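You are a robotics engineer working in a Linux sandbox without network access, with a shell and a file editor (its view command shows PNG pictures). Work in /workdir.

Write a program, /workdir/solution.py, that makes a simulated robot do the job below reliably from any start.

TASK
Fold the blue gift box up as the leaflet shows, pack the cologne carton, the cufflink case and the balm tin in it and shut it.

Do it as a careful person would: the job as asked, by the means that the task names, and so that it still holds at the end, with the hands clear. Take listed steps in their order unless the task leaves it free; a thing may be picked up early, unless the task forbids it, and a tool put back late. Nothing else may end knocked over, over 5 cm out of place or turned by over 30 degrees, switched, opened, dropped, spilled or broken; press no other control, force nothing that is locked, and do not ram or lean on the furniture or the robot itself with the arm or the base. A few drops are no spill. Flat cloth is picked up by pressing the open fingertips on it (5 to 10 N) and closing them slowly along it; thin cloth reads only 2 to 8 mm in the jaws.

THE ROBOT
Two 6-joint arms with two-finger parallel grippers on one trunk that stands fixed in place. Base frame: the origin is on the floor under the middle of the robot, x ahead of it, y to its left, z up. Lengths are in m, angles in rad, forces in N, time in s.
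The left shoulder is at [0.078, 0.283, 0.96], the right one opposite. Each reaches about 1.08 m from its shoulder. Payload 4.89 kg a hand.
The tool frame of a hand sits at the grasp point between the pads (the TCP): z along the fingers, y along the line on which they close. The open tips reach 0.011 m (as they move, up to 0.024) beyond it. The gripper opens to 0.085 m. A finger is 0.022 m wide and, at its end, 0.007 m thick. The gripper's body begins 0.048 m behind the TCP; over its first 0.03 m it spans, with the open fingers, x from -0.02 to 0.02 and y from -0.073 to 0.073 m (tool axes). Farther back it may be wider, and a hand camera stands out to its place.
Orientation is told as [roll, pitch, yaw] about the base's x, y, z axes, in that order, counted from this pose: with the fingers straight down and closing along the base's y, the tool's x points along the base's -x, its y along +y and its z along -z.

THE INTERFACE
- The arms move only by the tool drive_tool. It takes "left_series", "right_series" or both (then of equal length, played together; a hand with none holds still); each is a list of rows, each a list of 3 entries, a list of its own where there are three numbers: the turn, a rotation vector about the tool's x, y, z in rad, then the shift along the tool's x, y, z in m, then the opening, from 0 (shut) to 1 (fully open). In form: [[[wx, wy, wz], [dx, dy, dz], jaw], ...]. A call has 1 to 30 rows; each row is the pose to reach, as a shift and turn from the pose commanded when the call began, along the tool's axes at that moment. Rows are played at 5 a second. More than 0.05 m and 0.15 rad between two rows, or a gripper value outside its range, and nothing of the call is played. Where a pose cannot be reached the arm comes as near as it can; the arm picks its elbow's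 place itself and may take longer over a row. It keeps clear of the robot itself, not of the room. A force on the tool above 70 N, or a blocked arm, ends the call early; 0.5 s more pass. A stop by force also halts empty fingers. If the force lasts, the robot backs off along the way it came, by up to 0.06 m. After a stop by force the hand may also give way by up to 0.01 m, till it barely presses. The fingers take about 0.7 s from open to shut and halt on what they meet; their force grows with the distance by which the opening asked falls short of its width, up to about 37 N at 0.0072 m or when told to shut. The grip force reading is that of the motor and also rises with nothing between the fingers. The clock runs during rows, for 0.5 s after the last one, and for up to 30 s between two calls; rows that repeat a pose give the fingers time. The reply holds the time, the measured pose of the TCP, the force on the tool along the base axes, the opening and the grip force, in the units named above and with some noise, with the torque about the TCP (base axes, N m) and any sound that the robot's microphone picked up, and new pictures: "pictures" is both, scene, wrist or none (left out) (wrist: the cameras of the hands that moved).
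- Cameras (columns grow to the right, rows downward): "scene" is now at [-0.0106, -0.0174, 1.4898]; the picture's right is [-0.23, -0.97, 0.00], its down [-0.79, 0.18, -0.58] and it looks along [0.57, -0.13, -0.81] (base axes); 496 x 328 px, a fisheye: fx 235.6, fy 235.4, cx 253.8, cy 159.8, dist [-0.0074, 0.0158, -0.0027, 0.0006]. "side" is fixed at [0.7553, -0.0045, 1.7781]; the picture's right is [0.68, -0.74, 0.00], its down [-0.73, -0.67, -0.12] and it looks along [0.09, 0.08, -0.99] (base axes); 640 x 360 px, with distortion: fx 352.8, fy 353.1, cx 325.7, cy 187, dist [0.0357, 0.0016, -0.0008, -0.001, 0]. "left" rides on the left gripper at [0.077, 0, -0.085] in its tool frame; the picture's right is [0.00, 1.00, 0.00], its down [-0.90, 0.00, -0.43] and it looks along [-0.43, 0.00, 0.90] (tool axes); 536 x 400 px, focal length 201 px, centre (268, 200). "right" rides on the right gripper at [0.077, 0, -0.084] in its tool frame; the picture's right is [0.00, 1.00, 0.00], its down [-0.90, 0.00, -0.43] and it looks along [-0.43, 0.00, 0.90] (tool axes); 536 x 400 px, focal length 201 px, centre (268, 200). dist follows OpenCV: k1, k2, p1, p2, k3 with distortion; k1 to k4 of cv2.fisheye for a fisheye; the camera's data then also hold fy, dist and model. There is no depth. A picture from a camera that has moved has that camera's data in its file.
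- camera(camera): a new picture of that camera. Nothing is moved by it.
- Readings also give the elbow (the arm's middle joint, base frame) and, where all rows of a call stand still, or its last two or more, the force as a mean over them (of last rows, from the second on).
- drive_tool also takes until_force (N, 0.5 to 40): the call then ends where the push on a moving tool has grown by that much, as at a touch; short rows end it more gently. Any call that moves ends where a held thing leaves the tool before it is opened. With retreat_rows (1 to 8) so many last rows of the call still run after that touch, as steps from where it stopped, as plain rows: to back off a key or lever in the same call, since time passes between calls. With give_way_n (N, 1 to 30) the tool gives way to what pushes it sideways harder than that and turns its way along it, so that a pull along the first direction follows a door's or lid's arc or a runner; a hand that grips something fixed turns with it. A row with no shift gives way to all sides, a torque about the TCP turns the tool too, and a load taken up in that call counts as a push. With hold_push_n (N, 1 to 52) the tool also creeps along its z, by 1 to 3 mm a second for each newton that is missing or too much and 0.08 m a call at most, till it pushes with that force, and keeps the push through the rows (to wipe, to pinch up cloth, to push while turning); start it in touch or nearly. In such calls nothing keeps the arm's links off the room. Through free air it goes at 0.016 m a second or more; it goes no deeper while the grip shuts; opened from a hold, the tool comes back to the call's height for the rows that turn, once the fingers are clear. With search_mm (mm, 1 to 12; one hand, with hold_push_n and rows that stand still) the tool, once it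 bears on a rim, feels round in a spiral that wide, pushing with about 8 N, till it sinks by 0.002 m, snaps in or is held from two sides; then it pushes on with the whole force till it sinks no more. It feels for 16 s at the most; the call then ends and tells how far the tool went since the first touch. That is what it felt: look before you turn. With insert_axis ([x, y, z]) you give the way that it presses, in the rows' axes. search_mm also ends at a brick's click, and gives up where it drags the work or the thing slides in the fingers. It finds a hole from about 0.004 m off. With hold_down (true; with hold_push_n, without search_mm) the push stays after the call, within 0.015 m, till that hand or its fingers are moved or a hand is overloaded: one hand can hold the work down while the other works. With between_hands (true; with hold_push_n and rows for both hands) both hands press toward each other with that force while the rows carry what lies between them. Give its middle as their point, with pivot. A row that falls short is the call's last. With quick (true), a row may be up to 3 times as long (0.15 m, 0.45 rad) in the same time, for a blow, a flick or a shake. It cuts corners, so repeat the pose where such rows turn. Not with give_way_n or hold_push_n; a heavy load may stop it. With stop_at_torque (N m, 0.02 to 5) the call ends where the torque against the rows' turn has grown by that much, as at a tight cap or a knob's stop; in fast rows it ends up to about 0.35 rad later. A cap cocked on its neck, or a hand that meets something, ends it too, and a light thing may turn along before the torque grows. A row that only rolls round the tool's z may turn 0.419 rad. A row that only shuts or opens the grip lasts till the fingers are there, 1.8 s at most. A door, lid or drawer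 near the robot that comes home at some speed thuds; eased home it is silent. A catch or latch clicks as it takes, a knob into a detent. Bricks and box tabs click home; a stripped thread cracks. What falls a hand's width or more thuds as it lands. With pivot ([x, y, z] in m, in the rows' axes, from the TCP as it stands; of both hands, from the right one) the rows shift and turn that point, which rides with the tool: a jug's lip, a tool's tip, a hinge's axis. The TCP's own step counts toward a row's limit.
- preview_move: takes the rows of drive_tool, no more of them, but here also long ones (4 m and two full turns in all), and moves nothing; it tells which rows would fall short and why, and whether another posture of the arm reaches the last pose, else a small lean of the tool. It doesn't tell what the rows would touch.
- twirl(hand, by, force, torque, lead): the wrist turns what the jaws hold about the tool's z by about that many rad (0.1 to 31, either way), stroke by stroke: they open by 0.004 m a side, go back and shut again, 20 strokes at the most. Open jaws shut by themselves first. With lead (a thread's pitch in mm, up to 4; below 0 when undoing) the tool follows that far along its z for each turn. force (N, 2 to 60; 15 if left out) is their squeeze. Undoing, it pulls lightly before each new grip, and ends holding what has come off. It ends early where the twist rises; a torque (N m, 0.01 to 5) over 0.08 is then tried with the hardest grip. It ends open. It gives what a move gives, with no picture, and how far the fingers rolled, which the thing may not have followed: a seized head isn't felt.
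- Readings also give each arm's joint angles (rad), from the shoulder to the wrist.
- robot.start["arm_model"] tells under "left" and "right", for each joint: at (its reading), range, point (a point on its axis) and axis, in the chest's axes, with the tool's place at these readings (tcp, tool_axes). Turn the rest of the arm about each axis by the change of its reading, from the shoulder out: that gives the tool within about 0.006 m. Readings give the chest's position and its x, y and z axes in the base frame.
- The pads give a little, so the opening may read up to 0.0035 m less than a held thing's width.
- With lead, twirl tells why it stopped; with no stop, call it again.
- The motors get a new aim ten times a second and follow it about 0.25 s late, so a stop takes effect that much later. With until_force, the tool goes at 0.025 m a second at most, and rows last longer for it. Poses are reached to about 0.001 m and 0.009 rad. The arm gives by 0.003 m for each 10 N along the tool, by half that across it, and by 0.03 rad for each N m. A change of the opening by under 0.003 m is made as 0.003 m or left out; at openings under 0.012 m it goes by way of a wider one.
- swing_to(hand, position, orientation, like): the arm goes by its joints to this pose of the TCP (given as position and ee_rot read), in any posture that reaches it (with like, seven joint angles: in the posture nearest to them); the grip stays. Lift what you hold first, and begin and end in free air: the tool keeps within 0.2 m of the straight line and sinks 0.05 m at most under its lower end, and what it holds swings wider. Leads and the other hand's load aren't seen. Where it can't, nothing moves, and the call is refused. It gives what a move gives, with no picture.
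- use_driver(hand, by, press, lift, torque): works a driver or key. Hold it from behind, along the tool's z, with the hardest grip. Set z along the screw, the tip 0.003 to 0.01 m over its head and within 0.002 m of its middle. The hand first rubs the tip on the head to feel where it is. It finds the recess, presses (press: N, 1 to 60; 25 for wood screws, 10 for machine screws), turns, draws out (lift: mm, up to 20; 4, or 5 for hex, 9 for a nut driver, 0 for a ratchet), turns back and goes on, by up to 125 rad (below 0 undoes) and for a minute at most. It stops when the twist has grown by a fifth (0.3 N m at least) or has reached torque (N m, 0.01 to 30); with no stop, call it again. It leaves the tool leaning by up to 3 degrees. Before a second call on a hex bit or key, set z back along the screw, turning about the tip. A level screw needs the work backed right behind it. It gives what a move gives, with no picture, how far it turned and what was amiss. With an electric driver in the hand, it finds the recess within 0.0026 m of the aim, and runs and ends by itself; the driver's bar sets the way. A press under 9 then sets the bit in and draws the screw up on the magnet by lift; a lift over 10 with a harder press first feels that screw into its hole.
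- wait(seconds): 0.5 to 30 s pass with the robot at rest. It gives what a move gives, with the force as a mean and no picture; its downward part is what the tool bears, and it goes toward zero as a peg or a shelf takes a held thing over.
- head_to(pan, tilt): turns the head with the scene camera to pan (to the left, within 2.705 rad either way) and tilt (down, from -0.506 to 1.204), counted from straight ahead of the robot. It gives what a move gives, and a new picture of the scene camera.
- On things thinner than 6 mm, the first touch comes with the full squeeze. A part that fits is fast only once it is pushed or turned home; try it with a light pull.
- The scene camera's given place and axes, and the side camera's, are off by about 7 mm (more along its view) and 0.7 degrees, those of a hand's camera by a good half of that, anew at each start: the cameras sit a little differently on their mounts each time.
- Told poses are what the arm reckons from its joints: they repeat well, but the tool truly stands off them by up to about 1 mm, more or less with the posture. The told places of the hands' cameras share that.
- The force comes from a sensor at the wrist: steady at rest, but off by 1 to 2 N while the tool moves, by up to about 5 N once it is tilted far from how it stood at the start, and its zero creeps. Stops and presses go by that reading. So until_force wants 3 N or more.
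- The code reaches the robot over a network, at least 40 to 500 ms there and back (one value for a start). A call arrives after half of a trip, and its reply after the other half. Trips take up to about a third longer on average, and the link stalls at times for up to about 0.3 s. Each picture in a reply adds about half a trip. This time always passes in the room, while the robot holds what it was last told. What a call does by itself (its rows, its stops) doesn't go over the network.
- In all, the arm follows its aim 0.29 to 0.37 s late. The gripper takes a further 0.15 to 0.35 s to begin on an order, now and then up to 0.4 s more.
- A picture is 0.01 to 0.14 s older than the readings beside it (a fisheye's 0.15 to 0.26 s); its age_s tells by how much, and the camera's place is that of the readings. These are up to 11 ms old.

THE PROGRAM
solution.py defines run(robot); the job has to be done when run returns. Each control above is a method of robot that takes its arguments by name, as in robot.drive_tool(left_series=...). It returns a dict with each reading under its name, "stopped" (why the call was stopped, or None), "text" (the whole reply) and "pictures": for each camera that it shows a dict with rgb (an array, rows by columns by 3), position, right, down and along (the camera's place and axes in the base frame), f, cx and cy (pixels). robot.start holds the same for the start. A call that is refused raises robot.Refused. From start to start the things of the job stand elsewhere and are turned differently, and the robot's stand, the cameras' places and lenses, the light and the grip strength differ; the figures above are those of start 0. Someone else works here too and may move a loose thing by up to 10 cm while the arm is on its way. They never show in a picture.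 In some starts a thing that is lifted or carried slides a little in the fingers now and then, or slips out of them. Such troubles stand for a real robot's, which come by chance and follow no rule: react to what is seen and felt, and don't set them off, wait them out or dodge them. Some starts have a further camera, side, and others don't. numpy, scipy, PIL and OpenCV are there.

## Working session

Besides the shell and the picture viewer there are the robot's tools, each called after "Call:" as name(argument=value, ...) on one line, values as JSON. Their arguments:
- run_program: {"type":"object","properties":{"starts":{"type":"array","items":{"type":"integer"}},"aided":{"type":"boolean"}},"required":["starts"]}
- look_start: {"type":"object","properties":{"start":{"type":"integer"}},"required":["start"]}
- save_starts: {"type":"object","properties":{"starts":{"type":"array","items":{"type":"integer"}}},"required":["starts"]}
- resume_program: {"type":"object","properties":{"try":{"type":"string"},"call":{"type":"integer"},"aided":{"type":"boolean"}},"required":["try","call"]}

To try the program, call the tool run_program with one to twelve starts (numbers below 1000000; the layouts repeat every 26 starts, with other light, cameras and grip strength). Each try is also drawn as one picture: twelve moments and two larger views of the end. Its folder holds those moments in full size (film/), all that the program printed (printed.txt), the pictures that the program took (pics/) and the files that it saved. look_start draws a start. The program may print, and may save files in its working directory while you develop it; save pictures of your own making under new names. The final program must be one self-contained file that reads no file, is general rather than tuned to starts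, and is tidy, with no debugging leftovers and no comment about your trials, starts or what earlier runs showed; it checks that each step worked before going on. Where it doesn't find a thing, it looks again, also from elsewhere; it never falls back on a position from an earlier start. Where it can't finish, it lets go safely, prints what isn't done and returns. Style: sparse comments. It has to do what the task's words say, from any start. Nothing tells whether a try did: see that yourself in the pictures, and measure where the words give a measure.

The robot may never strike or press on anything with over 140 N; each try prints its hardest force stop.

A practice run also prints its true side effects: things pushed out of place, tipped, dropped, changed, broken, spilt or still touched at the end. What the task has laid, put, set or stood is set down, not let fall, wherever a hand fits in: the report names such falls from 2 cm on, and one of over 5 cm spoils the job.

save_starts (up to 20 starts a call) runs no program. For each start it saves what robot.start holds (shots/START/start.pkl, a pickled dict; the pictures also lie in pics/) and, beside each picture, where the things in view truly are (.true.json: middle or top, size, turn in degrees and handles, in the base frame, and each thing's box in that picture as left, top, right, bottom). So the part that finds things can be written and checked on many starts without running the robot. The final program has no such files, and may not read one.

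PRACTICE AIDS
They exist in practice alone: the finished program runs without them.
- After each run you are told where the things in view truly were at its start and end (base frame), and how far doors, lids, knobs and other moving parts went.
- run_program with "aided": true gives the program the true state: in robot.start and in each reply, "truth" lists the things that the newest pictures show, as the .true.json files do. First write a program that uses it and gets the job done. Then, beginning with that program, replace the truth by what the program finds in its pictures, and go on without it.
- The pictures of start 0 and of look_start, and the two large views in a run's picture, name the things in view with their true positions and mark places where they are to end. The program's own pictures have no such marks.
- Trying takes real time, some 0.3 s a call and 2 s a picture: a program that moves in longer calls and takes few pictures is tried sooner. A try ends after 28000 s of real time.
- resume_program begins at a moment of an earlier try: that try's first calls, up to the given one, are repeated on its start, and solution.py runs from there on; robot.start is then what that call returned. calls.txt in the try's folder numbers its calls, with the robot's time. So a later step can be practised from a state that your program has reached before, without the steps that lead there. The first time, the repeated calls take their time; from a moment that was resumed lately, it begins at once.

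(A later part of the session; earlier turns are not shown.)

```bash
cd /workdir; cat src/a_base.py src/b_box.py
```

```text
"""Folds the blue gift box as its leaflet shows, packs the three gifts and shuts the lid."""
import itertools

import cv2
import numpy as np
from scipy.optimize import least_squares, minimize
from scipy.spatial import cKDTree
from scipy.spatial.transform import Rotation

LEFT, RIGHT = HANDS = ('left', 'right')
OTHER = {LEFT: RIGHT, RIGHT: LEFT}
OUTWARD = {LEFT: 1, RIGHT: -1}
EX, EY, EZ = np.eye(3)
FULL_OPENING = .085
rad = np.radians


class Trouble(Exception):
    """A step did not go as it should."""


class NoRoom(Trouble):
    """A move was not begun."""


def rot(vector):
    return Rotation.from_rotvec(vector).as_matrix()


def unit(v):
    return v / np.maximum(np.linalg.norm(v, axis=-1, keepdims=True), 1e-9)


def sin(degrees):
    return np.sin(rad(degrees))


def cos(degrees):
    return np.cos(rad(degrees))


def wrap(angle, period=2 * np.pi):
    return (angle + period / 2) % period - period / 2


def turned(xy, angle):
    x, y = np.moveaxis(np.asarray(xy, float), -1, 0)
    return np.stack([x * np.cos(angle) - y * np.sin(angle), x * np.sin(angle) + y * np.cos(angle)], -1)


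# A place is [x, y, z, yaw]: a level frame, such as that of the box.
# A pose is [fingertip x, y, z, lean toward x, lean toward y, heading, opening].
# At heading 0 the hand's camera is on the -x side and the jaws close along y.

def pose(tip, lean=(0, 0), heading=0, opening=0.):
    return np.r_[tip, rad(lean), rad(heading), opening]


def points_at(place, points):
    points = np.asarray(points, float)
    return np.concatenate([turned(points[..., :2], place[3]), points[..., 2:]], -1) + place[:points.shape[-1]]


def points_in(place, points):
    points = np.asarray(points, float) - place[:np.shape(points)[-1]]
    return np.concatenate([turned(points[..., :2], -place[3]), points[..., 2:]], -1)


def poses_at(place, poses):
    poses = np.array(poses, float)
    poses[..., :3] = points_at(place, poses[..., :3])
    poses[..., 3:5] = turned(poses[..., 3:5], place[3])
    poses[..., 5] += place[3]
    return poses


def shifted(at, by=0., opening=None):
    return np.r_[at[:3] + by, at[3:6], at[6] if opening is None else opening]


def tool_axes(poses):
    zero = np.zeros_like(poses[..., 0])
    tilt = rot(np.stack([-poses[..., 4], poses[..., 3], zero], -1))
    return tilt @ rot(np.stack([zero, zero, poses[..., 5]], -1)) * [-1, 1, -1]


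def finger_reach(opening):
    return np.interp(opening / FULL_OPENING, [0, .25, .5, .75, 1], [.024, .0235, .0215, .0175, .011])


def tool_frame(poses):
    axes = tool_axes(poses)
    return poses[..., :3] - axes[..., 2] * finger_reach(poses[..., 6])[..., None], axes


def steps_through(keys, pace=.04):
    rows = [np.asarray(keys[0], float)]
    for key in keys[1:]:
        d = key - rows[-1]
        turn = np.linalg.norm(d[3:5]) + abs(d[5])
        count = int(max(1, np.ceil((np.linalg.norm(d[:3]) + .024 * turn) / pace - 1e-6), np.ceil(turn / .14)))
        rows += list(np.linspace(rows[-1], key, count + 1)[1:])
    return np.array(rows[1:])


def shoulder_of(hand):
    """Where the arm's first two axes cross."""
    return np.array([.06, .42 * OUTWARD[hand], .96])


class Arm:
    """An arm in its elbow-up posture, covered with balls."""
    UPPER, FORE, OFFSET, WRIST, TOOL = .425, .392, .134, .1, .242
    LINKS = [(.055, 6), (.062, 3), (.042, 8), (.043, 4), (.043, 3), (.043, 2)]
    # x, y, z in the tool frame, radius, share of the opening added to y, share of the fingers' reach added to z
    HAND = np.array(
        [(0, 0, z, .041, 0, 0) for z in (-.085, -.115, -.145, -.18)]
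        + [(.081, 0, -.095, .029, 0, 0), (.055, 0, -.12, .02, 0, 0), (-.042, 0, -.12, .02, 0, 0)]
        + [(0, s * y, z, r, s * wide, long) for y, z, r, wide, long in [
            (.047, -.066, .019, .125, 0), (.036, -.068, .017, .275, 1), (.016, -.05, .017, .5, 1),
            (.003, -.028, .011, .5, 1), (.002, -.01, .01, .5, 1)] for s in (-1, 1)])
    RADII = np.r_[np.repeat(*zip(*LINKS)), HAND[:, 3]]

    def __init__(self, hand, poses):
        poses = np.atleast_2d(poses)
        tcp, axes = tool_frame(poses)
        along = axes[..., 2]
        shoulder = shoulder_of(hand)
        flange = tcp - along * self.TOOL
        x, y, _ = (flange - shoulder).T
        pan = np.arctan2(y, x) + OUTWARD[hand] * np.arcsin(np.minimum(1, self.OFFSET / np.hypot(x, y)))
        out = np.c_[np.cos(pan), np.sin(pan), 0 * pan]
        side = np.cross(EZ, out)
        inward = -OUTWARD[hand] * side
        pitch_axis = np.cross(along, side)
        bend = np.linalg.norm(pitch_axis, axis=1)
        pitch_axis = unit(pitch_axis)
        wrist = flange - self.WRIST * pitch_axis
        fore_end = wrist - .127 * inward
        u, v = ((fore_end - shoulder) * out).sum(1), fore_end[:, 2] - shoulder[2]
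        span = np.hypot(u, v)
        lift = np.arctan2(v, u) + np.arccos(np.clip(
            (self.UPPER ** 2 + span ** 2 - self.FORE ** 2) / (2 * self.UPPER * span), -1, 1))
        elbow = shoulder + self.UPPER * (out * np.cos(lift)[:, None] + EZ * np.sin(lift)[:, None])
        roll = np.arctan2((np.cross(axes[..., 0], pitch_axis) * along).sum(1), -(axes[..., 0] * pitch_axis).sum(1))
        self.slack = np.min([self.UPPER + self.FORE - .008 - span, span - .25, (bend - .35) * .2,
                             (2.95 - abs(roll)) * .1, (3.2 - abs(poses[:, 5] - pan)) * .1], 0)
        links = [(shoulder + .138 * inward, elbow + .138 * inward), (elbow, elbow + .14 * inward),
                 (elbow, fore_end), (fore_end - .02 * inward, wrist), (wrist - .01 * pitch_axis, flange),
                 (flange - .02 * along, flange + .03 * along)]
        opening = poses[:, 6, None]
        hand_balls = np.stack([self.HAND[:, 0] + 0 * opening, self.HAND[:, 1] + self.HAND[:, 4] * opening,
                               self.HAND[:, 2] + self.HAND[:, 5] * finger_reach(opening)], -1)
        self.balls = np.concatenate([np.linspace(a, b, n, axis=1) for (a, b), (_, n) in zip(links, self.LINKS)]
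                                    + [tcp[:, None] + hand_balls @ axes.transpose(0, 2, 1)], 1)

    def gap_to_arm(self, other):
        a, b = self.balls, other.balls
        square = (a * a).sum(2)[:, :, None] + (b * b).sum(2)[:, None] - 2 * a @ b.transpose(0, 2, 1)
        return (np.sqrt(np.maximum(square, 0)) - self.RADII[:, None] - self.RADII).min((1, 2))

    def gap_to_things(self, things):
        if things is None:
            return np.ones(len(self.balls))
        return (things.query(self.balls, distance_upper_bound=.11)[0] - self.RADII).min(1).clip(max=.048)

    def gap_to_table(self, height):
        return (self.balls[:, :-4, 2] - self.RADII[:-4]).min(1) - height


class Rig:
    """Moves the hands through poses and keeps track of what they were last told."""

    def __init__(self, robot):
        self.robot = robot
        self.reading = robot.start
        self.pose = {}
        self.obstacles = None
        self.clicks = 0
        for hand in HANDS:
            self.pose[hand] = self.measured(hand, min(FULL_OPENING, self.width(hand)))

    def width(self, hand):
        return self.reading[hand + '_grip_width']

    def force(self, hand):
        return np.array(self.reading.get(hand + '_mean force', self.reading[hand + '_contact_force']))

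    def measured(self, hand, opening=None):
        opening = self.pose[hand][6] if opening is None else opening
        turn = Rotation.from_euler('xyz', self.reading[hand + '_ee_rot']).as_matrix()
        up = turn[:, 2]
        lean = unit(up[:2]) * np.arccos(min(1., up[2]))
        level = rot([lean[1], -lean[0], 0]) @ turn
        before = self.pose[hand][5] if hand in self.pose else 0
        heading = before + wrap(np.arctan2(level[1, 0], level[0, 0]) - before)
        return np.r_[self.reading[hand + '_position'] - up * finger_reach(opening), lean, heading, opening]

    def room(self, hand, rows):
        """The least margin of reach, to the other arm and to the obstacles over these poses."""
        arm = Arm(hand, rows)
        other = Arm(OTHER[hand], self.pose[OTHER[hand]])
        return np.min([arm.slack + .01, arm.gap_to_arm(other), arm.gap_to_things(self.obstacles)], 0)

    def move(self, hand, *keys, pace=.04, still=0, **options):
        """Goes through the keys; False if the call was stopped before their end."""
        rows = steps_through([self.pose[hand], *keys], pace)
        room = self.room(hand, np.vstack([self.pose[hand], rows]))
        if room.min() < min(0, room[0]) - .004:
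            raise Trouble(f'the {hand} arm has no room for its move')
        return self.play(hand, np.vstack([rows] + [rows[-1]] * still), **options)

    def play(self, hand, rows, carrying=False, **options):
        while len(rows):
            part, rows = rows[:30], rows[30:]
            here, axes = tool_frame(self.pose[hand])
            tcps, turns = tool_frame(part)
            series = [[turn.tolist(), shift.tolist(), float(np.clip(opening / FULL_OPENING, 0, 1))]
                      for turn, shift, opening in
                      zip(Rotation.from_matrix(axes.T @ turns).as_rotvec(), (tcps - here) @ axes, part[:, 6])]
            self.note(self.robot.drive_tool(**{hand + '_series': series}, **options))
            self.pose[hand] = part[-1].copy()
            now, load = self.measured(hand), np.linalg.norm(self.force(hand))
            off = now - self.pose[hand]
            if self.reading['stopped']:
                other, held = OTHER[hand], self.pose[OTHER[hand]]
                self.pose = {hand: now, other: self.measured(other)}
                if carrying or not self.lost():
                    return False
                if np.linalg.norm(held[:3] - self.pose[other][:3]) > .002:
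                    self.play(other, np.array([held] * 2))
                nearest = np.linalg.norm(part[:, :3] - now[:3], axis=1).argmin()
                rows = np.vstack([steps_through([now, part[nearest]]), part[nearest + 1:], rows])
            elif np.linalg.norm(off[:3]) > .005 + .0008 * load or np.linalg.norm(off[3:6]) > .08:
                self.pose[hand] = now
                return False
        return True

    def lost(self):
        return bool(self.reading['stopped']) and 'left the tool' in self.reading['text']

    def must(self, hand, *keys, **options):
        if not self.move(hand, *keys, **options):
            raise Trouble(f'the {hand} hand was held up on its way')

    def feel(self, hand, way, force, limit, free=None):
        """Creeps that way till the hand pushes with about that force; gives the push that it came to."""
        free = self.force(hand) if free is None else free
        while True:
            push = (free - self.force(hand)) @ way
            if push > .8 * force or limit < 1e-4:
                return push
            step = min(limit, max(.001, (force - max(push, 0)) * .0003))
            self.must(hand, shifted(self.pose[hand], way * step), still=2)
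            limit -= step

    def settle(self, hand):
        """In free air, takes the measured pose for the commanded one if they have drifted apart."""
        off = self.measured(hand) - self.pose[hand]
        if np.linalg.norm(off[:3]) > .0015 or np.linalg.norm(off[3:6]) > .015:
            self.pose[hand] += off

    def wait(self, seconds):
        self.note(self.robot.wait(seconds=seconds))

    def note(self, reading):
        self.reading = reading
        self.clicks += sum(line.count('click') for line in reading['text'].split('\n') if line.startswith('heard'))


CARD = .003
HINGE = CARD / 2
SIDE_X, WALL_Y, EAR_Y, WING_X, LID_Y, FLAP_Y = .0914, .064, .0606, .087, .1171, .2349


def rectangle(x0, x1, y0, y1):
    return [(x0, y0), (x1, y0), (x1, y1), (x0, y1)]


def blank_panels():
    """For each panel: its parent, a point of its crease, its way out from there and its outline, in mm."""
    panels = {
        'base': (None, (0, 64), (0, -1), rectangle(-91.4, 91.4, -64, 64)),
        'front': ('base', (0, -64), (0, -1), rectangle(-93, 93, -117.2, -64)),
        'top': ('front', (0, -117.2), (0, -1), rectangle(-89, 89, -124, -117.2)),
        'inner': ('top', (0, -124), (0, -1), [(-86, -174.9), (86, -174.9), (88, -124), (-88, -124)]),
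        'back': ('base', (0, 64), (0, 1), rectangle(-91.5, 91.5, 64, 117.1)),
        'lid': ('back', (0, 117.1), (0, 1), rectangle(-88, 88, 117.1, 234.9)),
        'flap': ('lid', (0, 234.9), (0, 1), [(-82, 234.9), (82, 234.9), (71, 279.5), (-71, 279.5)])}
    ear = np.array([(95, 60.6), (142.5, 60.6), (142.5, 101), (132.5, 120.6), (95, 120.6)])
    wing = np.array([(87, 124.5), (95, 126), (104, 130.5), (114, 141), (123, 156), (131.8, 173), (131.8, 211),
                     (87, 228)])
    for s in (-1, 1):
        panels['side', s] = ('base', (s * 91.4, 0), (s, 0), rectangle(s * 91.4, s * 144.3, -60.8, 60.8))
        panels['wing', s] = ('lid', (s * 87, 0), (s, 0), wing * [s, 1])
        for end in (-1, 1):
            panels['ear', s, end] = (('side', s), (0, end * 60.6), (0, end), ear * [s, end])
    return panels


def prism(outline, height, corners=8):
    outline = [np.array(p, float) for p in outline]
    while len(outline) < corners:
        k = np.argmax(np.linalg.norm(np.roll(outline, -1, 0) - outline, axis=1))
        outline.insert(k + 1, (outline[k] + outline[(k + 1) % len(outline)]) / 2)
    return np.array([[(*p, z) for p in outline] for z in (0, height)])


class Thing:
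    """Convex prisms at a place. Its paint is what its colour map reads on their bottoms, tops and sides."""
    paint = (1, 1, 1)

    def __init__(self, name, colour, prisms):
        self.name, self.colour, self.own = name, colour, np.array(prisms)
        self.place = None
        self.angles = {}

    def looks(self, which, face):
        return np.array([*self.paint, 0.])[face.clip(max=2)]

    def shape(self, angles):
        return self.own

    def prisms(self, place=None, angles=None):
        return points_at(self.place if place is None else place, self.shape({**self.angles, **(angles or {})}))

    def cloud(self, place=None, angles=None, spacing=.012):
        """Points all over the upper faces and round the lower outlines."""
        points = []
        for low, high in self.prisms(place, angles):
            middle = high.mean(0)
            rings = int(np.linalg.norm(high - middle, axis=1).max() / spacing) + 2
            for ring in [low] + [middle + (high - middle) * share for share in np.linspace(0, 1, rings)]:
                for a, b in zip(ring, np.roll(ring, -1, 0)):
                    points.append(np.linspace(a, b, int(np.linalg.norm(b - a) / spacing) + 1, endpoint=False))
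        return np.vstack(points)


class Box(Thing):
    """Angles are in degrees from flat. That of the base tilts the tray and leaves the back wall where it is."""
    PANELS = blank_panels()

    def __init__(self):
        super().__init__('box', 'blue', [prism(np.array(p[3]) / 1000, CARD) for p in self.PANELS.values()])
        self.angles = dict.fromkeys(self.PANELS, 0.)
        outlines = (self.own[:, 0, :, :2] * 1000).astype(np.float32)
        creased = [[sum(cv2.pointPolygonTest(other, middle, True) > -.5 for other in outlines) > 1
                    for middle in (outline + np.roll(outline, -1, 0)) / 2] for outline in outlines]
        self.paint = np.c_[np.ones((len(outlines), 2)), creased, np.zeros(len(outlines))]

    def looks(self, which, face):
        """Faces and creases are blue, cut edges are not."""
        return self.paint[which, face]

    def shape(self, angles):
        angles = {**angles, 'back': angles['back'] + angles['base']}
        axes = np.array([(way[1], -way[0], 0) for _, _, way, _ in self.PANELS.values()])
        turns = rot(axes * rad([angles[name] for name in self.PANELS])[:, None])
        frames, prisms = {None: (np.eye(3), np.zeros(3))}, []
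        for (name, (parent, crease, _, _)), own, turn in zip(self.PANELS.items(), self.own, turns):
            crease = np.array([crease[0] / 1000, crease[1] / 1000, HINGE])
            above, shift = frames[parent]
            frames[name] = above @ turn, shift + above @ (crease - turn @ crease)
            prisms.append(own @ frames[name][0].T + frames[name][1])
        return np.array(prisms)

    def parts(self, names):
        """Marks these panels and all that hangs on them."""
        marked = {None: False}
        for name, (parent, *_) in self.PANELS.items():
            marked[name] = name in names or marked[parent]
        return np.array([marked[name] for name in self.PANELS])


class Gift(Thing):
    """Lies with its length along its own x."""

    def __init__(self, name, colour, size, paint=(1, 1, 1), round_=False):
        self.round, self.paint, self.set_down = round_, paint, True
        super().__init__(name, colour, [])
        self.lay(size)

    def lay(self, size):
        self.size = self.length, self.width, self.height = size
        outline = (turned([self.width / 2, 0], np.arange(16) * np.pi / 8) if self.round
                   else rectangle(-self.length / 2, self.length / 2, -self.width / 2, self.width / 2))
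        self.own = prism(outline, self.height, 4)[None]

    def across(self, heading):
        """Its size between jaws that stand at this heading."""
        return self.width if abs(np.cos(heading - self.place[3])) > .7 else self.length

    def lays(self):
        """The sizes and turns that it may be mistaken for: it can also lie on its narrow side."""
        if self.round:
            return [(self.size, 0)]
        return [(self.size, 0), (self.size, np.pi / 2), ((self.length, self.height, self.width), 0)]


class Leaflet(Thing):
    """A sheet that leans back along its own y from its foot at the origin."""
    WIDTH, DEPTH, HEIGHT = .42, .144, .269
    paint = (1, 1, 0)

    def __init__(self):
        sheet = prism(rectangle(-self.WIDTH / 2, self.WIDTH / 2, 0, np.hypot(self.DEPTH, self.HEIGHT)), .001, 4)
        super().__init__('leaflet', 'white', [sheet @ rot(EX * np.arctan2(self.HEIGHT, self.DEPTH)).T])


def cast(prisms, origin, rays):
    """For each ray: how far it goes, which prism it meets, and on which face: bottom 0, top 1, then the sides."""
    far, which, face = np.full(len(rays), np.inf), np.full(len(rays), -1), np.full(len(rays), -1)
    for index, (low, high) in enumerate(prisms):
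        middle = (low + high).mean(0) / 2
        size, distance = np.linalg.norm(high - middle, axis=1).max(), np.linalg.norm(middle - origin)
        near = np.flatnonzero(rays @ (middle - origin) > np.sqrt(max(0, distance ** 2 - size ** 2)) - 1e-3)
        up = unit(high[0] - low[0])
        normals = np.vstack([-up, up, unit(np.cross(np.roll(low, -1, 0) - low, up))])
        anchors = np.vstack([low[0], high[0], low])
        normals *= np.sign(((anchors - middle) * normals).sum(1))[:, None]
        slope = rays[near] @ normals.T + 1e-12
        reach = ((anchors - origin) * normals).sum(1) / slope
        entry = np.where(slope < 0, reach, 0)
        first = entry.max(1)
        hit = (first < np.where(slope > 0, reach, np.inf).min(1)) & (first < far[near])
        far[near[hit]], which[near[hit]], face[near[hit]] = first[hit], index, entry[hit].argmax(1)
    return far, which, face
```

```bash
cd /workdir; cat src/d_plan.py
```

```text
# The ways of doing each step, in the box's frame: y runs from the front wall to the lid.
FRONT, REAR = 'front', 'rear'
FACE = .011
HOVER = .1


def hands_for(place):
    return {FRONT: RIGHT, REAR: LEFT} if np.cos(place[3]) > 0 else {FRONT: LEFT, REAR: RIGHT}


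def in_room(place, poses):
    """Poses of the box's frame in the base frame, with the cameras kept toward the robot."""
    poses = np.array(poses, float)
    if np.cos(place[3]) <= 0:
        poses[..., 5] = np.pi - poses[..., 5]
    poses = poses_at(place, poses)
    poses[..., 5] = wrap(poses[..., 5])
    return poses


def raised(at, height):
    return np.r_[at[:2], max(at[2], height), at[3:]]


def pinning(x, y, lean, height=CARD):
    return pose([x, y, height + .007 * abs(sin(lean))], (0, lean))


class Way:
    """One hand works along a path while the other holds still; later they may stand in further pairs of poses."""
    hover = HOVER

    def __init__(self, worker, path, holder=None, later=()):
        self.worker, self.helper = worker, FRONT if worker == REAR else REAR
        self.path, self.holder = np.array(path), holder
        self.stands = [(at, holder) for at in (*path, raised(path[0], self.hover))] + list(later)

    def margins(self, places, obstacles):
        """For each place of the box, the least room that the arms have."""
        margins = np.empty(len(places))
        for chosen in (np.cos(places[:, 3]) > 0, np.cos(places[:, 3]) <= 0):
            if not chosen.any():
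                continue
            hands = hands_for(places[chosen][0])
            path, holder = zip(*self.stands)
            arm = Arm(hands[self.worker], np.vstack([in_room(place, path) for place in places[chosen]]))
            room = [arm.slack + .01, arm.gap_to_things(obstacles)]
            if self.holder is not None:
                other = Arm(hands[self.helper], np.vstack([in_room(place, holder) for place in places[chosen]]))
                room += [other.slack + .01, other.gap_to_things(obstacles), arm.gap_to_arm(other) + .025]
            margins[chosen] = np.min(room, 0).reshape(-1, len(path)).min(1)
        return margins


class Fold(Way):
    """The flat of the fingers lifts a panel by its edge, then pushes it over."""
    SPREAD, HEAD_START = .016, .005

    def __init__(self, worker, holder, hinge, inward, length, push, top, enough, heading=0, aside=0., lean=0, hover=HOVER):
        self.length, self.push, self.top, self.enough = length, push, top, enough
        self.hinge, self.inward = np.r_[hinge, HINGE], np.asarray(inward, float)
        self.heading, self.aside, self.lean, self.hover = heading, aside, lean, hover
        self.lift = 44 if length < .06 else 38
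        self.start = self.on_edge(0, length + .009)
        super().__init__(worker, [self.start, self.under(45), self.under(70), self.beyond(top)], holder,
                         [(raised(self.leaving(top), hover), holder)])

    def rocked(self, at, inward, side, roll, swing):
        """Rolled onto the fingertip on that side, and swung so that the other fingertip leads."""
        along, span = side * np.cross(EZ, inward), self.SPREAD + .014
        tilt = roll * self.HEAD_START / span
        rise = span / 2 * (EZ * np.sin(tilt) + along * (1 - np.cos(tilt)))
        return at + np.r_[rise, along[:2] * tilt, side * swing * rad(5), 0]

    def on_edge(self, angle, radius):
        tip = self.hinge - self.inward * (radius * cos(angle) + FACE) + EZ * (radius * sin(angle) - HINGE)
        return pose(tip, heading=self.heading)

    def under(self, angle):
        at = self.on_edge(angle, self.length - .001)
        at[2] = max(.002, at[2] - (.008 + .07 * self.length) * np.interp(angle, [20, 80], [1.5, .9]))
        return at

    def beyond(self, angle):
        if self.length > .06:
            return self.under(angle)
        at = shifted(self.on_edge(angle, self.length - .012),
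                     (EZ * (1 - cos(angle)) - self.inward * sin(angle)) * HINGE + EY * self.aside)
        at[4] = rad(self.lean)
        return at

    def leaving(self, top):
        return shifted(self.beyond(.4 * top), -self.inward * .02)


def side_ways(s):
    return [Fold(FRONT, pinning(-s * .015, 0, lean), (s * SIDE_X, 0), -s * EX, .053, 12, 157, 84,
                 aside=-.04, lean=-10) for lean in (35, 45)]


def front_ways():
    return [Fold(FRONT, pinning(0, .025, lean), (0, -WALL_Y), EY, .111, 9, 90, 33, 90) for lean in (35, 45)]


def back_ways():
    return [Fold(FRONT, pinning(0, .1, 40), (0, WALL_Y), EY, .1295, 9, 92, 33, 90)]


def wing_ways(s):
    fold = (s * WING_X, .192), -s * EX, .0448, 13, 160, 90
    return [Fold(REAR, pinning(-s * .03, .17, -22), *fold, aside=.005, lean=20, hover=.15),
            Fold(FRONT, pinning(-s * .03, .195, 35), *fold, aside=-.005, lean=-20, hover=.15)]


def flap_ways():
    return [Fold(REAR, pinning(0, .16, -22), (0, FLAP_Y), -EY, .0446, 15, 100, 48, heading, lean=10, hover=.15)
            for heading in (-90, 90)]


class Sweep(Way):
    """The shut fingers swing an ear round the end of its side wall, then set that wall upright again."""
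    top, enough = 160, 78

    def __init__(self, worker, holder, s, end):
        self.s, self.end = s, end
        self.nudge = [pose([s * (SIDE_X + FACE + x), end * y, .02]) for x, y in ((.025, .075), (.022, .045), (0, .045))]
        super().__init__(worker, [*(self.at(angle) for angle in (-45, 45, 90, 125, self.top)), self.nudge[1]], holder)

    def at(self, angle, side=88):
        along = self.end * EY * cos(angle) - self.s * EX * sin(angle)
        out = self.end * EY * sin(angle) + self.s * EX * cos(angle)
        height = np.interp(angle, [90, 130], [.02, .011])
        hinge = np.array([self.s * (SIDE_X + .04 * cos(np.clip(side, 85, 90))), self.end * EAR_Y, height])
        return pose(hinge + .042 * along + HINGE * out + np.clip(3 * out, -1, 1) * [FACE, .007, 0])


def ear_ways(s, end):
    if end < 0:
        return [Sweep(FRONT, pinning(0, .05, lean), s, end) for lean in (35, 45)]
    return [Sweep(REAR, pinning(0, -.054, -lean, .0562), s, end) for lean in (20, 30)]


class Roll(Way):
    """The rear finger rolls the inner wall over and the jaws pinch the double wall; the other hand presses it home."""
    OPENING, LEAN = .048, 30
    hover = .12

    def __init__(self, s):
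        self.x = s * .042
        self.rise = [self.rear_tip(-.069 - .097 * cos(a), .097 * sin(a)) for a in range(40, 91, 10)]
        self.over = [self.rear_tip(-WALL_Y + .0405 * sin(a), .0547 + .0405 * cos(a) - .002 * sin(a))
                     for a in range(10, 91, 10)]
        self.curled = [shifted(self.over[5], [0, -back, back / 8]) for back in (.055, .03, 0)]
        self.down = [self.rear_tip(-.0235, z, lean) for z, lean in ((.04, self.LEAN), (.028, 20), (.016, 0))]
        self.shut = [shifted(self.pinch(opening), EY * (opening / 4 - .003)) for opening in (.04, .032, .024, .016)]
        self.press = pose([-s * .061, -.059, .063], (-s * 40, 5))
        self.across = [pinning(self.x, .025, 35, .07), pose([-s * .061, .01, .08], (-s * 40, 20)),
                       shifted(self.press, EZ * .01)]
        super().__init__(FRONT, [self.rear_tip(-.173, .06), self.rise[-1], self.over[4], self.down[-1]],
                         pinning(self.x, .025, 35), [(self.pinch(), at) for at in self.across])

    def rear_tip(self, y, z, lean=LEAN):
        half = self.OPENING / 2 + .0035
        return pose([self.x, y - half * cos(lean), z - half * sin(lean)], (0, -lean), opening=self.OPENING)

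    def pinch(self, opening=0., height=.016):
        return pose([self.x, -EAR_Y, height], opening=opening)


def astride(tilt, opening=.051):
    """The open jaws over the front wall of the tilted tray."""
    return pose([0, WALL_Y - .125 * cos(tilt) + .0465 * sin(tilt), .125 * sin(tilt) + .0545 * cos(tilt) - .0185],
                opening=opening)


class Shut(Way):
    """The rear hand brings the lid over; the front hand backs the box, then steers the flap inside."""
    hover = .19

    def __init__(self):
        self.stop = self.corner(-.0655, .05, 35)
        self.guide = [self.corner(y, z, 10) for y, z in
                      ((-.1, .078), (-.08, .078), (-.074, .072), (-.066, .067), (-.058, .063), (-.05, .061))]
        self.clear = self.corner(-.15, .1, 10)
        super().__init__(REAR, [self.behind(44), self.behind(90), *map(self.on_lid, (0, 30, 59))], self.stop,
                         [(self.on_lid(75), self.guide[-1]), (self.on_lid(92), self.clear)])

    @staticmethod
    def corner(y, z, lean):
        return pose([0, y - FACE * cos(lean), z - FACE * sin(lean)], (0, -lean), 90)

    @staticmethod
    def behind(angle):
        return pose([0, WALL_Y + .172 * cos(angle) + FACE + HINGE, .172 * sin(angle) - .018], heading=-90)

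    @staticmethod
    def on_lid(angle, radius=.06):
        lean = np.interp(angle, [0, 10, 75, 90], [18, 10, 10, -3])
        return pose([0, .0635 - radius * sin(angle) + FACE * cos(lean), .0547 + radius * cos(angle) - FACE * sin(lean)],
                    (0, lean), -90)


LOOKOUTS = {FRONT: pose([.04, -.12, .21]), REAR: pose([.04, .15, .21])}
STEPS = {
    **{('side', s): side_ways(s) for s in (-1, 1)}, **{('ear', s, -1): ear_ways(s, -1) for s in (-1, 1)},
    'front': front_ways(), 'inner': [Roll(1), Roll(-1)], **{('ear', s, 1): ear_ways(s, 1) for s in (-1, 1)},
    'base': back_ways(), **{('wing', s): wing_ways(s) for s in (-1, 1)}, 'flap': flap_ways(),
    'tray': [Way(FRONT, [astride(46), astride(0)])], 'lid': [Shut()]}


def at_places(places, points):
    return turned(np.asarray(points)[:, :2], places[:, 3:]) + places[:, None, :2]


class Layout:
    """Where the box and the gifts can lie so that the arms have room for what is still to do."""
    SUPPORTS = np.array(rectangle(-SIDE_X, SIDE_X, -WALL_Y, WALL_Y) + [(-.03, .19), (.03, .19)])
    MIDDLE = np.array([[0, .05]])

    def __init__(self, table, leaflet, box):
        self.table, self.box = table, box
        self.obstacles = cKDTree(leaflet.cloud())
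        self.leaflet = cKDTree(leaflet.cloud()[:, :2])

    def footprint(self, steps):
        """What the box and the working fingers cover, in the box's frame."""
        points = [self.box.cloud(np.zeros(4), spacing=.005)[:, :2]]
        for way in (STEPS[name][0] for name in steps):
            tips = way.path[way.path[:, 2] < .035, :2]
            points += [tips + corner for corner in rectangle(-.013, .013, -.013, .013)]
        return np.unique(np.round(np.vstack(points) / .002), axis=0) * .002

    def gaps(self, gift, places, footprint):
        outline = turned(gift.cloud()[:, :2] - places[:, None, :2], -places[:, 3:])
        return cKDTree(footprint).query(outline, distance_upper_bound=.02)[0].min(1).clip(max=.02)

    def swept(self, gift, route):
        gaps = self.gaps(gift, route, self.footprint([]))
        return gaps.min() < min(.012, max(.003, gaps[0] - .002))

    def clearance(self, places, footprint):
        outline = footprint[cv2.convexHull(footprint.astype(np.float32), returnPoints=False)[:, 0]]
        outline = np.vstack([outline, (outline + np.roll(outline, 1, 0)) / 2])
        return self.leaflet.query(at_places(places, outline), distance_upper_bound=.1)[0].min(1)

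    def margins(self, places, steps, least=-.01):
        margins = np.minimum(self.table.depth(at_places(places, self.SUPPORTS)).min(1) - .005, .03)
        left = margins > least
        margins[left] = np.minimum(margins[left], self.clearance(places[left], self.footprint(steps)) - .005)
        for ways in [STEPS[name] for name in steps] + [[Way(role, [at])] for role, at in LOOKOUTS.items()]:
            left = margins > least
            if left.any():
                best = np.max([way.margins(places[left], self.obstacles) for way in ways], 0)
                margins[left] = np.minimum(margins[left], best)
        return margins

    def best_place(self, steps, gifts):
        here, footprint = self.box.place, self.footprint(steps)
        place, least = here, -.01
        for half, cell, turns in ((.33, .03, np.arange(-180, 180, 12)), (.03, .01, np.arange(-8, 9, 4))):
            spots = grid_about(place, half, cell).reshape(-1, 3)
            places = np.vstack([np.c_[spots, np.full(len(spots), place[3] + turn)] for turn in rad(turns)] + [here])
            places = places[self.table.depth(at_places(places, self.SUPPORTS)).min(1) > .01]
            places = places[self.clearance(places, footprint) > .005]
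            if not len(places):
                raise Trouble('there is no room on the table to fold the box')
            travel = np.linalg.norm((at_places(places, self.MIDDLE) - at_places(here[None], self.MIDDLE))[:, 0], axis=1)
            cost = .015 * travel + .005 * abs(wrap(places[:, 3] - here[3])) + .002 * (travel > 1e-6)
            for gift in gifts:
                cost += (self.gaps(gift, places, footprint) < .012) * (.02 if out_of_reach(gift.place)[0] else .003)
            scores = np.full(len(places), -1.)
            for batch in np.array_split(cost.argsort(), len(places) // 100 + 1):
                least = max(least, scores.max() + cost[batch[0]])
                if least < .03:
                    scores[batch] = self.margins(places[batch], steps, least) - cost[batch]
            place, least = places[scores.argmax()], -.01
        return place

    def route(self, goal, gifts):
        """Places through which the box can slide to the goal, bowed out where it has to be."""
        here, footprint = self.box.place, self.footprint([])
        share = np.linspace(0, 1, 25)[:, None]
        yaws = here[3] + share * wrap(goal[3] - here[3])
        start, end = at_places(np.array([here, goal]), self.MIDDLE)[:, 0]
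        routes = []
        for bow in [np.zeros(2), *(turned([size, 0], way) for size in (.03, .06, .1) for way in rad(range(0, 360, 45)))]:
            middles = start + (end - start) * share + 4 * share * (1 - share) * bow
            places = np.c_[middles - turned(self.MIDDLE, yaws[:, 0]), np.full(len(share), here[2]), yaws]
            clearance = self.clearance(places, footprint)
            if clearance.min() > min(.025, clearance[[0, -1]].min() - .001) and self.table.depth(middles).min() > .05:
                swept = sum(self.swept(gift, places) * (5 if out_of_reach(gift.place)[0] else 1) for gift in gifts)
                routes.append((swept + 8 * np.linalg.norm(bow), places))
        if not routes:
            raise Trouble('the box cannot be slid to where there is room to fold it')
        return min(routes, key=lambda each: each[0])[1]

    def free_spots(self, gift, taken, hands, farthest):
        """Spots where the gift can wait clear of the taken points; near ones in easy reach come first."""
        spots = grid_about(np.r_[gift.place[:2], self.box.place[2]], .45, .015).reshape(-1, 3)
        size = np.hypot(gift.length, 0 if gift.round else gift.width) / 2
        depth, beyond = self.table.depth(spots), out_of_reach(spots, hands)
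        way = np.linalg.norm(spots - gift.place[:3], axis=1)
        gap = np.minimum(cKDTree(taken).query(spots[:, :2])[0], self.leaflet.query(spots[:, :2])[0] - .06) - size
        cost = way - 3 * gap.clip(max=.04) - 3 * depth.clip(max=.08) + 4 * beyond + .2 * (beyond > 0)
        fine = (depth > size + .015) & (gap > .012) & (beyond <= farthest) & (way > .02)
        return spots[fine][cost[fine].argsort()]


def out_of_reach(spots, hands=HANDS):
    """By how much these spots on the table lie beyond the easy reach of a hand that points straight down."""
    spots = np.atleast_2d(spots)
    poses = np.c_[spots[:, :3], np.zeros((len(spots), 4))]
    return np.min([.015 - Arm(hand, poses).slack for hand in hands], 0).clip(0)
```

```bash
cd /workdir; cat src/e_job.py
```

```text
class Worker:
    """Knows the table and what is on it, looks at it and gets the hands about."""

    def __init__(self, robot):
        self.robot, self.rig = robot, Rig(robot)
        self.cameras = {name: Camera() for name in ('scene', *HANDS)}
        self.box, self.leaflet = Box(), Leaflet()
        self.gifts = [Gift('cologne carton', 'cream and green', (.088, .032, .023), paint=(0, 1, .5)),
                      Gift('balm tin', 'green', (.049, .049, .02), round_=True),
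                      Gift('cufflink case', 'red', (.05, .04, .022))]
        self.table = self.layout = None

    @property
    def level(self):
        return self.box.place[2]

    def here(self, poses):
        return in_room(self.box.place, poses)

    def view(self, camera):
        view = View(self.cameras[camera], self.robot.camera(camera=camera)['pictures'][camera], self.rig.pose)
        if self.layout:
            view.hide_behind(self.leaflet)
        return view

    def head_view(self, pan, tilt=.82):
        self.rig.note(self.robot.head_to(pan=float(pan), tilt=tilt))
        return self.view('scene')

    def clutter(self, without=None):
        return np.vstack([thing.cloud() for thing in (self.box, *self.gifts)
                          if thing is not without and thing.place is not None])

    def aside(self, hand):
        return pose([.38, .58 * OUTWARD[hand], self.level + .36])

    @staticmethod
    def rise(hand, at, height):
        """Poses straight up from this one, drawn in toward the shoulder where the reach ends."""
        rows = np.linspace(at, raised(at, height), int(max(0, height - at[2]) / .03) + 2)
        slack = Arm(hand, rows).slack
        rows[:, :2] += 1.3 * (min(.004, slack[0]) - slack).clip(0)[:, None] * unit(shoulder_of(hand)[:2] - at[:2])
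        return rows

    def way_to(self, hand, target, least):
        here, clutter = self.rig.pose[hand], cKDTree(self.clutter())
        for margin, height, shift in itertools.product((.008, .001), self.level + np.arange(least, .42, .03),
                                                       (0, EY * OUTWARD[hand] * .12, -EX * .12)):
            up, down = self.rise(hand, here, height), self.rise(hand, target, height)[::-1]
            across = steps_through([up[-1], shifted((up[-1] + down[0]) / 2, shift), down[0]])
            rows = np.vstack([up, up[-1], across, down, target])
            room = self.rig.room(hand, rows)
            if (room.min() > min(margin, room[0] - .002, room[-1] - .002) and room[-1] > -.003
                    and Arm(hand, across).gap_to_things(clutter).min() > .015):
                return np.insert(rows[1:-1], -1, rows[-3:].mean(0), 0)
        return None

    def travel(self, hand, target, least=.06):
        """Up, across and down; the other hand makes way if it has to."""
        self.rig.settle(hand)
        way = self.way_to(hand, target, least)
        if way is None and not np.allclose(self.rig.pose[OTHER[hand]], self.aside(OTHER[hand]), atol=.02):
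            way_aside = self.way_to(OTHER[hand], self.aside(OTHER[hand]), .06)
            if way_aside is not None:
                self.rig.must(OTHER[hand], *way_aside)
            way = self.way_to(hand, target, least)
        if way is None:
            raise Trouble(f'the {hand} arm finds no free way')
        self.rig.must(hand, *way)

    def both_to(self, targets):
        """First the hand that the other one hinders less."""
        order = sorted(targets, key=lambda hand: self.way_to(hand, targets[hand], .06) is None)
        for hand in order + order:
            if not np.allclose(self.rig.pose[hand], targets[hand], atol=.003):
                self.travel(hand, targets[hand])
        if not all(np.allclose(self.rig.pose[hand], targets[hand], atol=.003) for hand in order):
            raise Trouble("the arms are in each other's way")

    def viewpoint(self, hand, spot, distance, heading=0, floor=0., opening=0.):
        """A pose from which this hand's camera has the spot in view, leaning no more than it must."""
        toward = unit(shoulder_of(hand)[:2] - spot[:2])
        for lean in range(0, 55, 5):
            at = pose(spot[:3], toward * lean, heading, opening)
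            axes = tool_axes(at)
            at[:3] -= axes[:, 2] * (distance - .109) + axes[:, 0] * (.077 - .15 * distance)
            at = raised(at, self.level + floor)
            arm = Arm(hand, at)
            if arm.slack[0] > .015 and arm.gap_to_things(self.rig.obstacles)[0] > .025 and (
                    arm.gap_to_things(cKDTree(self.clutter()))[0] > .02 and arm.gap_to_table(self.level)[0] > .03):
                return at
        return None

    def overview(self, back=0.):
        """Pictures of the whole work place from high up, two by each hand."""
        views = []
        middle = points_at(self.box.place, [0, .05, 0])
        for hand in HANDS:
            s = OUTWARD[hand]
            for heading, off in ((0, [-.03, .07 * s, 0]), (-90 * s, [.04, .03 * s, 0])):
                at = self.viewpoint(hand, middle + off - EX * back, .42 + back, heading, floor=.31)
                if at is not None:
                    self.travel(hand, at, .31)
                    views.append(self.view(hand))
            self.travel(hand, self.aside(hand), .31)
        return views

    def draw_back(self):
        """Lets go and lifts the hands as far clear as they have room to."""
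        rig = self.rig
        for hand in HANDS:
            rig.pose[hand] = rig.measured(hand)
            if rig.width(hand) > rig.pose[hand][6] + .003:
                rig.play(hand, np.array([shifted(rig.pose[hand], opening=rig.width(hand) + .015)] * 4))
        for hand in HANDS * 2 if self.box.place is not None else ():
            if rig.pose[hand][2] < self.level + .18:
                rows = self.rise(hand, rig.pose[hand], self.level + .19)
                room = rig.room(hand, rows)
                rig.play(hand, rows[1:np.r_[room > min(0, room[0]) - .004, False].argmin()])

    def persist(self, step, *arguments, tries=3, panels=None):
        """Does the step; after trouble it draws back, looks at these panels and begins the step anew."""
        for left in reversed(range(tries)):
            try:
                return step(*arguments)
            except Trouble:
                if not left:
                    raise
                self.draw_back()
                if panels is not None:
                    self.look_at_box(*panels)

    def survey(self):
        rig, box = self.rig, self.box
        seen = find_blank(box, [View(self.cameras['scene'], self.robot.start['pictures']['scene'], rig.pose)])
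        for hand in HANDS:
            rig.must(hand, *self.rise(hand, rig.pose[hand], self.level + .36))
        for hand in HANDS:
            self.travel(hand, self.aside(hand), .36)
        for pan in [np.arctan2(box.place[1] + .08, box.place[0]) if seen else .3, 0, .6, -.6]:
            head = self.head_view(pan)
            if find_blank(box, [head]):
                break
        else:
            raise Trouble('the flat box is not to be seen')
        views = [head]
        for back in (0, .08):
            views += self.overview(back)
            wrist = views[1:]
            for view in wrist:
                view.learn_colours(box.cloud())
            box.place = search(box, wrist[-4:], box.place, .14, box.place[3] + rad(np.arange(-40, 41, 2)), .006)[0]
            for view in wrist:
                view.learn_colours(box.cloud())
            fit(box, wrist, height=True, reaches=(14, 8))
            if (fit(box, wrist, height=True, cameras=[self.cameras[hand] for hand in HANDS]) > .8
                    and find_leaflet(self.leaflet, views, box.place)):
                break
        else:
            raise Trouble('the flat box and its leaflet cannot be made out')
        self.table = Table(views, box)
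        rig.obstacles = cKDTree(self.leaflet.cloud())
        for gift in self.gifts:
            self.locate(gift, views, box.place, .6)
        self.feel_level()
        if fit(box, wrist, cameras=[self.cameras[hand] for hand in HANDS], reaches=(4, 2)) < .8:
            raise Trouble('the table is not where the pictures showed it')
        fit(box, [head], cameras=[self.cameras['scene']], reaches=(5, 2), still=True)
        self.leaflet.place[2] = self.level
        fit(self.leaflet, views, reaches=(5, 3))
        self.layout = Layout(self.table, self.leaflet, box)
        rig.obstacles = self.layout.obstacles
        for view in views:
            view.hide_behind(self.leaflet)
        for gift in self.gifts:
            if not self.locate(gift, views, box.place, .6):
                self.look_at(gift)
        corners = box.prisms()
        self.look_at_box()
        if abs(box.prisms() - corners).max() > .012:
            raise Trouble('the flat box does not lie still')

    def feel_level(self):
        """Touches the flat box to learn the height of the table."""
        rig = self.rig
        spots = [pose(points_at(self.box.place, [x, y, .022])) for x in (0, -.06, .06) for y in (0, .09, .18)]
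        hand, at = max(itertools.product(HANDS, spots), key=lambda each: min(
            self.own_room(*each), self.table.depth(each[1][:3]) - .02))
        self.travel(hand, at)
        if rig.move(hand, shifted(at, -EZ * .04), pace=.003, until_force=4):
            raise Trouble('there is no table under the box')
        rig.must(hand, shifted(rig.pose[hand], EZ * .002), still=2)
        rig.feel(hand, -EZ, 4, .008)
        self.box.place[2] = rig.measured(hand)[2] - CARD
        rig.must(hand, at)

    def own_room(self, hand, poses):
        arm = Arm(hand, poses)
        return min(arm.slack.min() + .01, arm.gap_to_things(self.rig.obstacles).min())

    def locate(self, gift, views, centre, half):
        """Takes the gift's place from these pictures if they show it well."""
        before, size = gift.place, gift.size
        yaws = rad(np.arange(0, 1 if gift.round else 180, 10))
        place = np.r_[centre[:2], self.level, 0]
        place, score = search(gift, views, place, half, yaws, .005, lambda spots: self.table.depth(spots) > -.01,
                              gift.colour.split()[0])
        place = search(gift, views, place, .025, yaws, .003)[0]
        tries = []
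        if score > .35:
            drop = cast(self.box.prisms(), place[:3] + EZ * .01, -EZ[None])[0][0]
            place[2] += CARD * (drop < .01)
            for lay, turn in gift.lays():
                gift.lay(lay)
                gift.place = place + [0, 0, 0, turn]
                quality = fit(gift, views, reaches=(7, 4, 2))
                tries.append((quality - .15 * (lay != size), lay, gift.place))
        quality, lay, place = max(tries, key=lambda each: each[0], default=(0, size, before))
        gift.lay(lay if quality > .5 else size)
        gift.place = place if quality > .5 else before
        return quality > .5

    def look_at(self, gift):
        """Finds the gift from close by, or failing that from farther off and then from close by."""
        misses = 0 if gift.place is not None else 2
        for _ in range(8):
            expected = gift.place
            if misses % 3 == 2:
                views = self.overview(.02 * (misses - 2))
                views.append(self.head_view(np.arctan2(self.box.place[1], self.box.place[0])))
                found = self.locate(gift, views, self.box.place, .7)
            else:
                distance, half = ((.2 + .01 * misses, .12), (.33, .3))[misses % 3]
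                found = self.locate(gift, self.close_views(expected, distance), expected, half)
                if found and distance < .3 and np.linalg.norm(gift.place[:2] - expected[:2]) < .04:
                    return
            misses += 3 - misses % 3 if found else 1 if gift.place is not None else 3
        raise Trouble(f'the {gift.name} is not to be found')

    def close_views(self, spot, distance):
        options = [(hand, self.viewpoint(hand, spot, distance + more)) for more in (0, .05, .1) for hand in HANDS]
        options = [(hand, at) for hand, at in options if at is not None]
        if not options:
            return []
        hand, at = min(options, key=lambda each: each[1][2] + .2 * np.hypot(*each[1][3:5])
                       + .05 * np.linalg.norm(each[1][:3] - self.rig.pose[each[0]][:3]))
        self.travel(hand, at)
        return [self.view(hand)]

    def look_at_box(self, *panels):
        """Measures the box's place and its creases; those named may stand at any angle."""
        box = self.box
        for rise in (0, .07, .13):
            hands = hands_for(box.place)
            targets = {hands[role]: self.here(shifted(at, EZ * rise)) for role, at in LOOKOUTS.items()}
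            if min(self.own_room(*each) for each in targets.items()) > .005:
                self.both_to(targets)
                views = [self.view(hand) for hand in HANDS]
            else:
                views = self.overview(rise / 2)
            before = box.place.copy(), dict(box.angles)
            for half, turns in ((0, 0), (.15, 40), (.3, 180)):
                box.place, box.angles = before[0].copy(), dict(before[1])
                for _ in range(2 if half else 0):
                    box.place = search(box, views, box.place, half, box.place[3] + rad(np.arange(-turns, turns, 4)), .006)[0]
                fit(box, views, reaches=(10, 4))
                for panel in panels:
                    scan(box, views, panel)
                if fit(box, views, self.loose(panels), reaches=(5, 3, 2)) > .72:
                    for gift in self.gifts:
                        if not self.holds(gift):
                            self.locate(gift, views, gift.place, .13)
                    return
            box.place, box.angles = before
        raise Trouble('the box cannot be made out')

    def loose(self, panels):
        return [name for name, angle in self.box.angles.items() if abs(angle) > 3 or name in panels]

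    def holds(self, gift):
        x, y, _ = points_in(self.box.place, gift.place[:3])
        return abs(x) < SIDE_X and abs(y) < WALL_Y and self.box.angles['inner'] > 45
```

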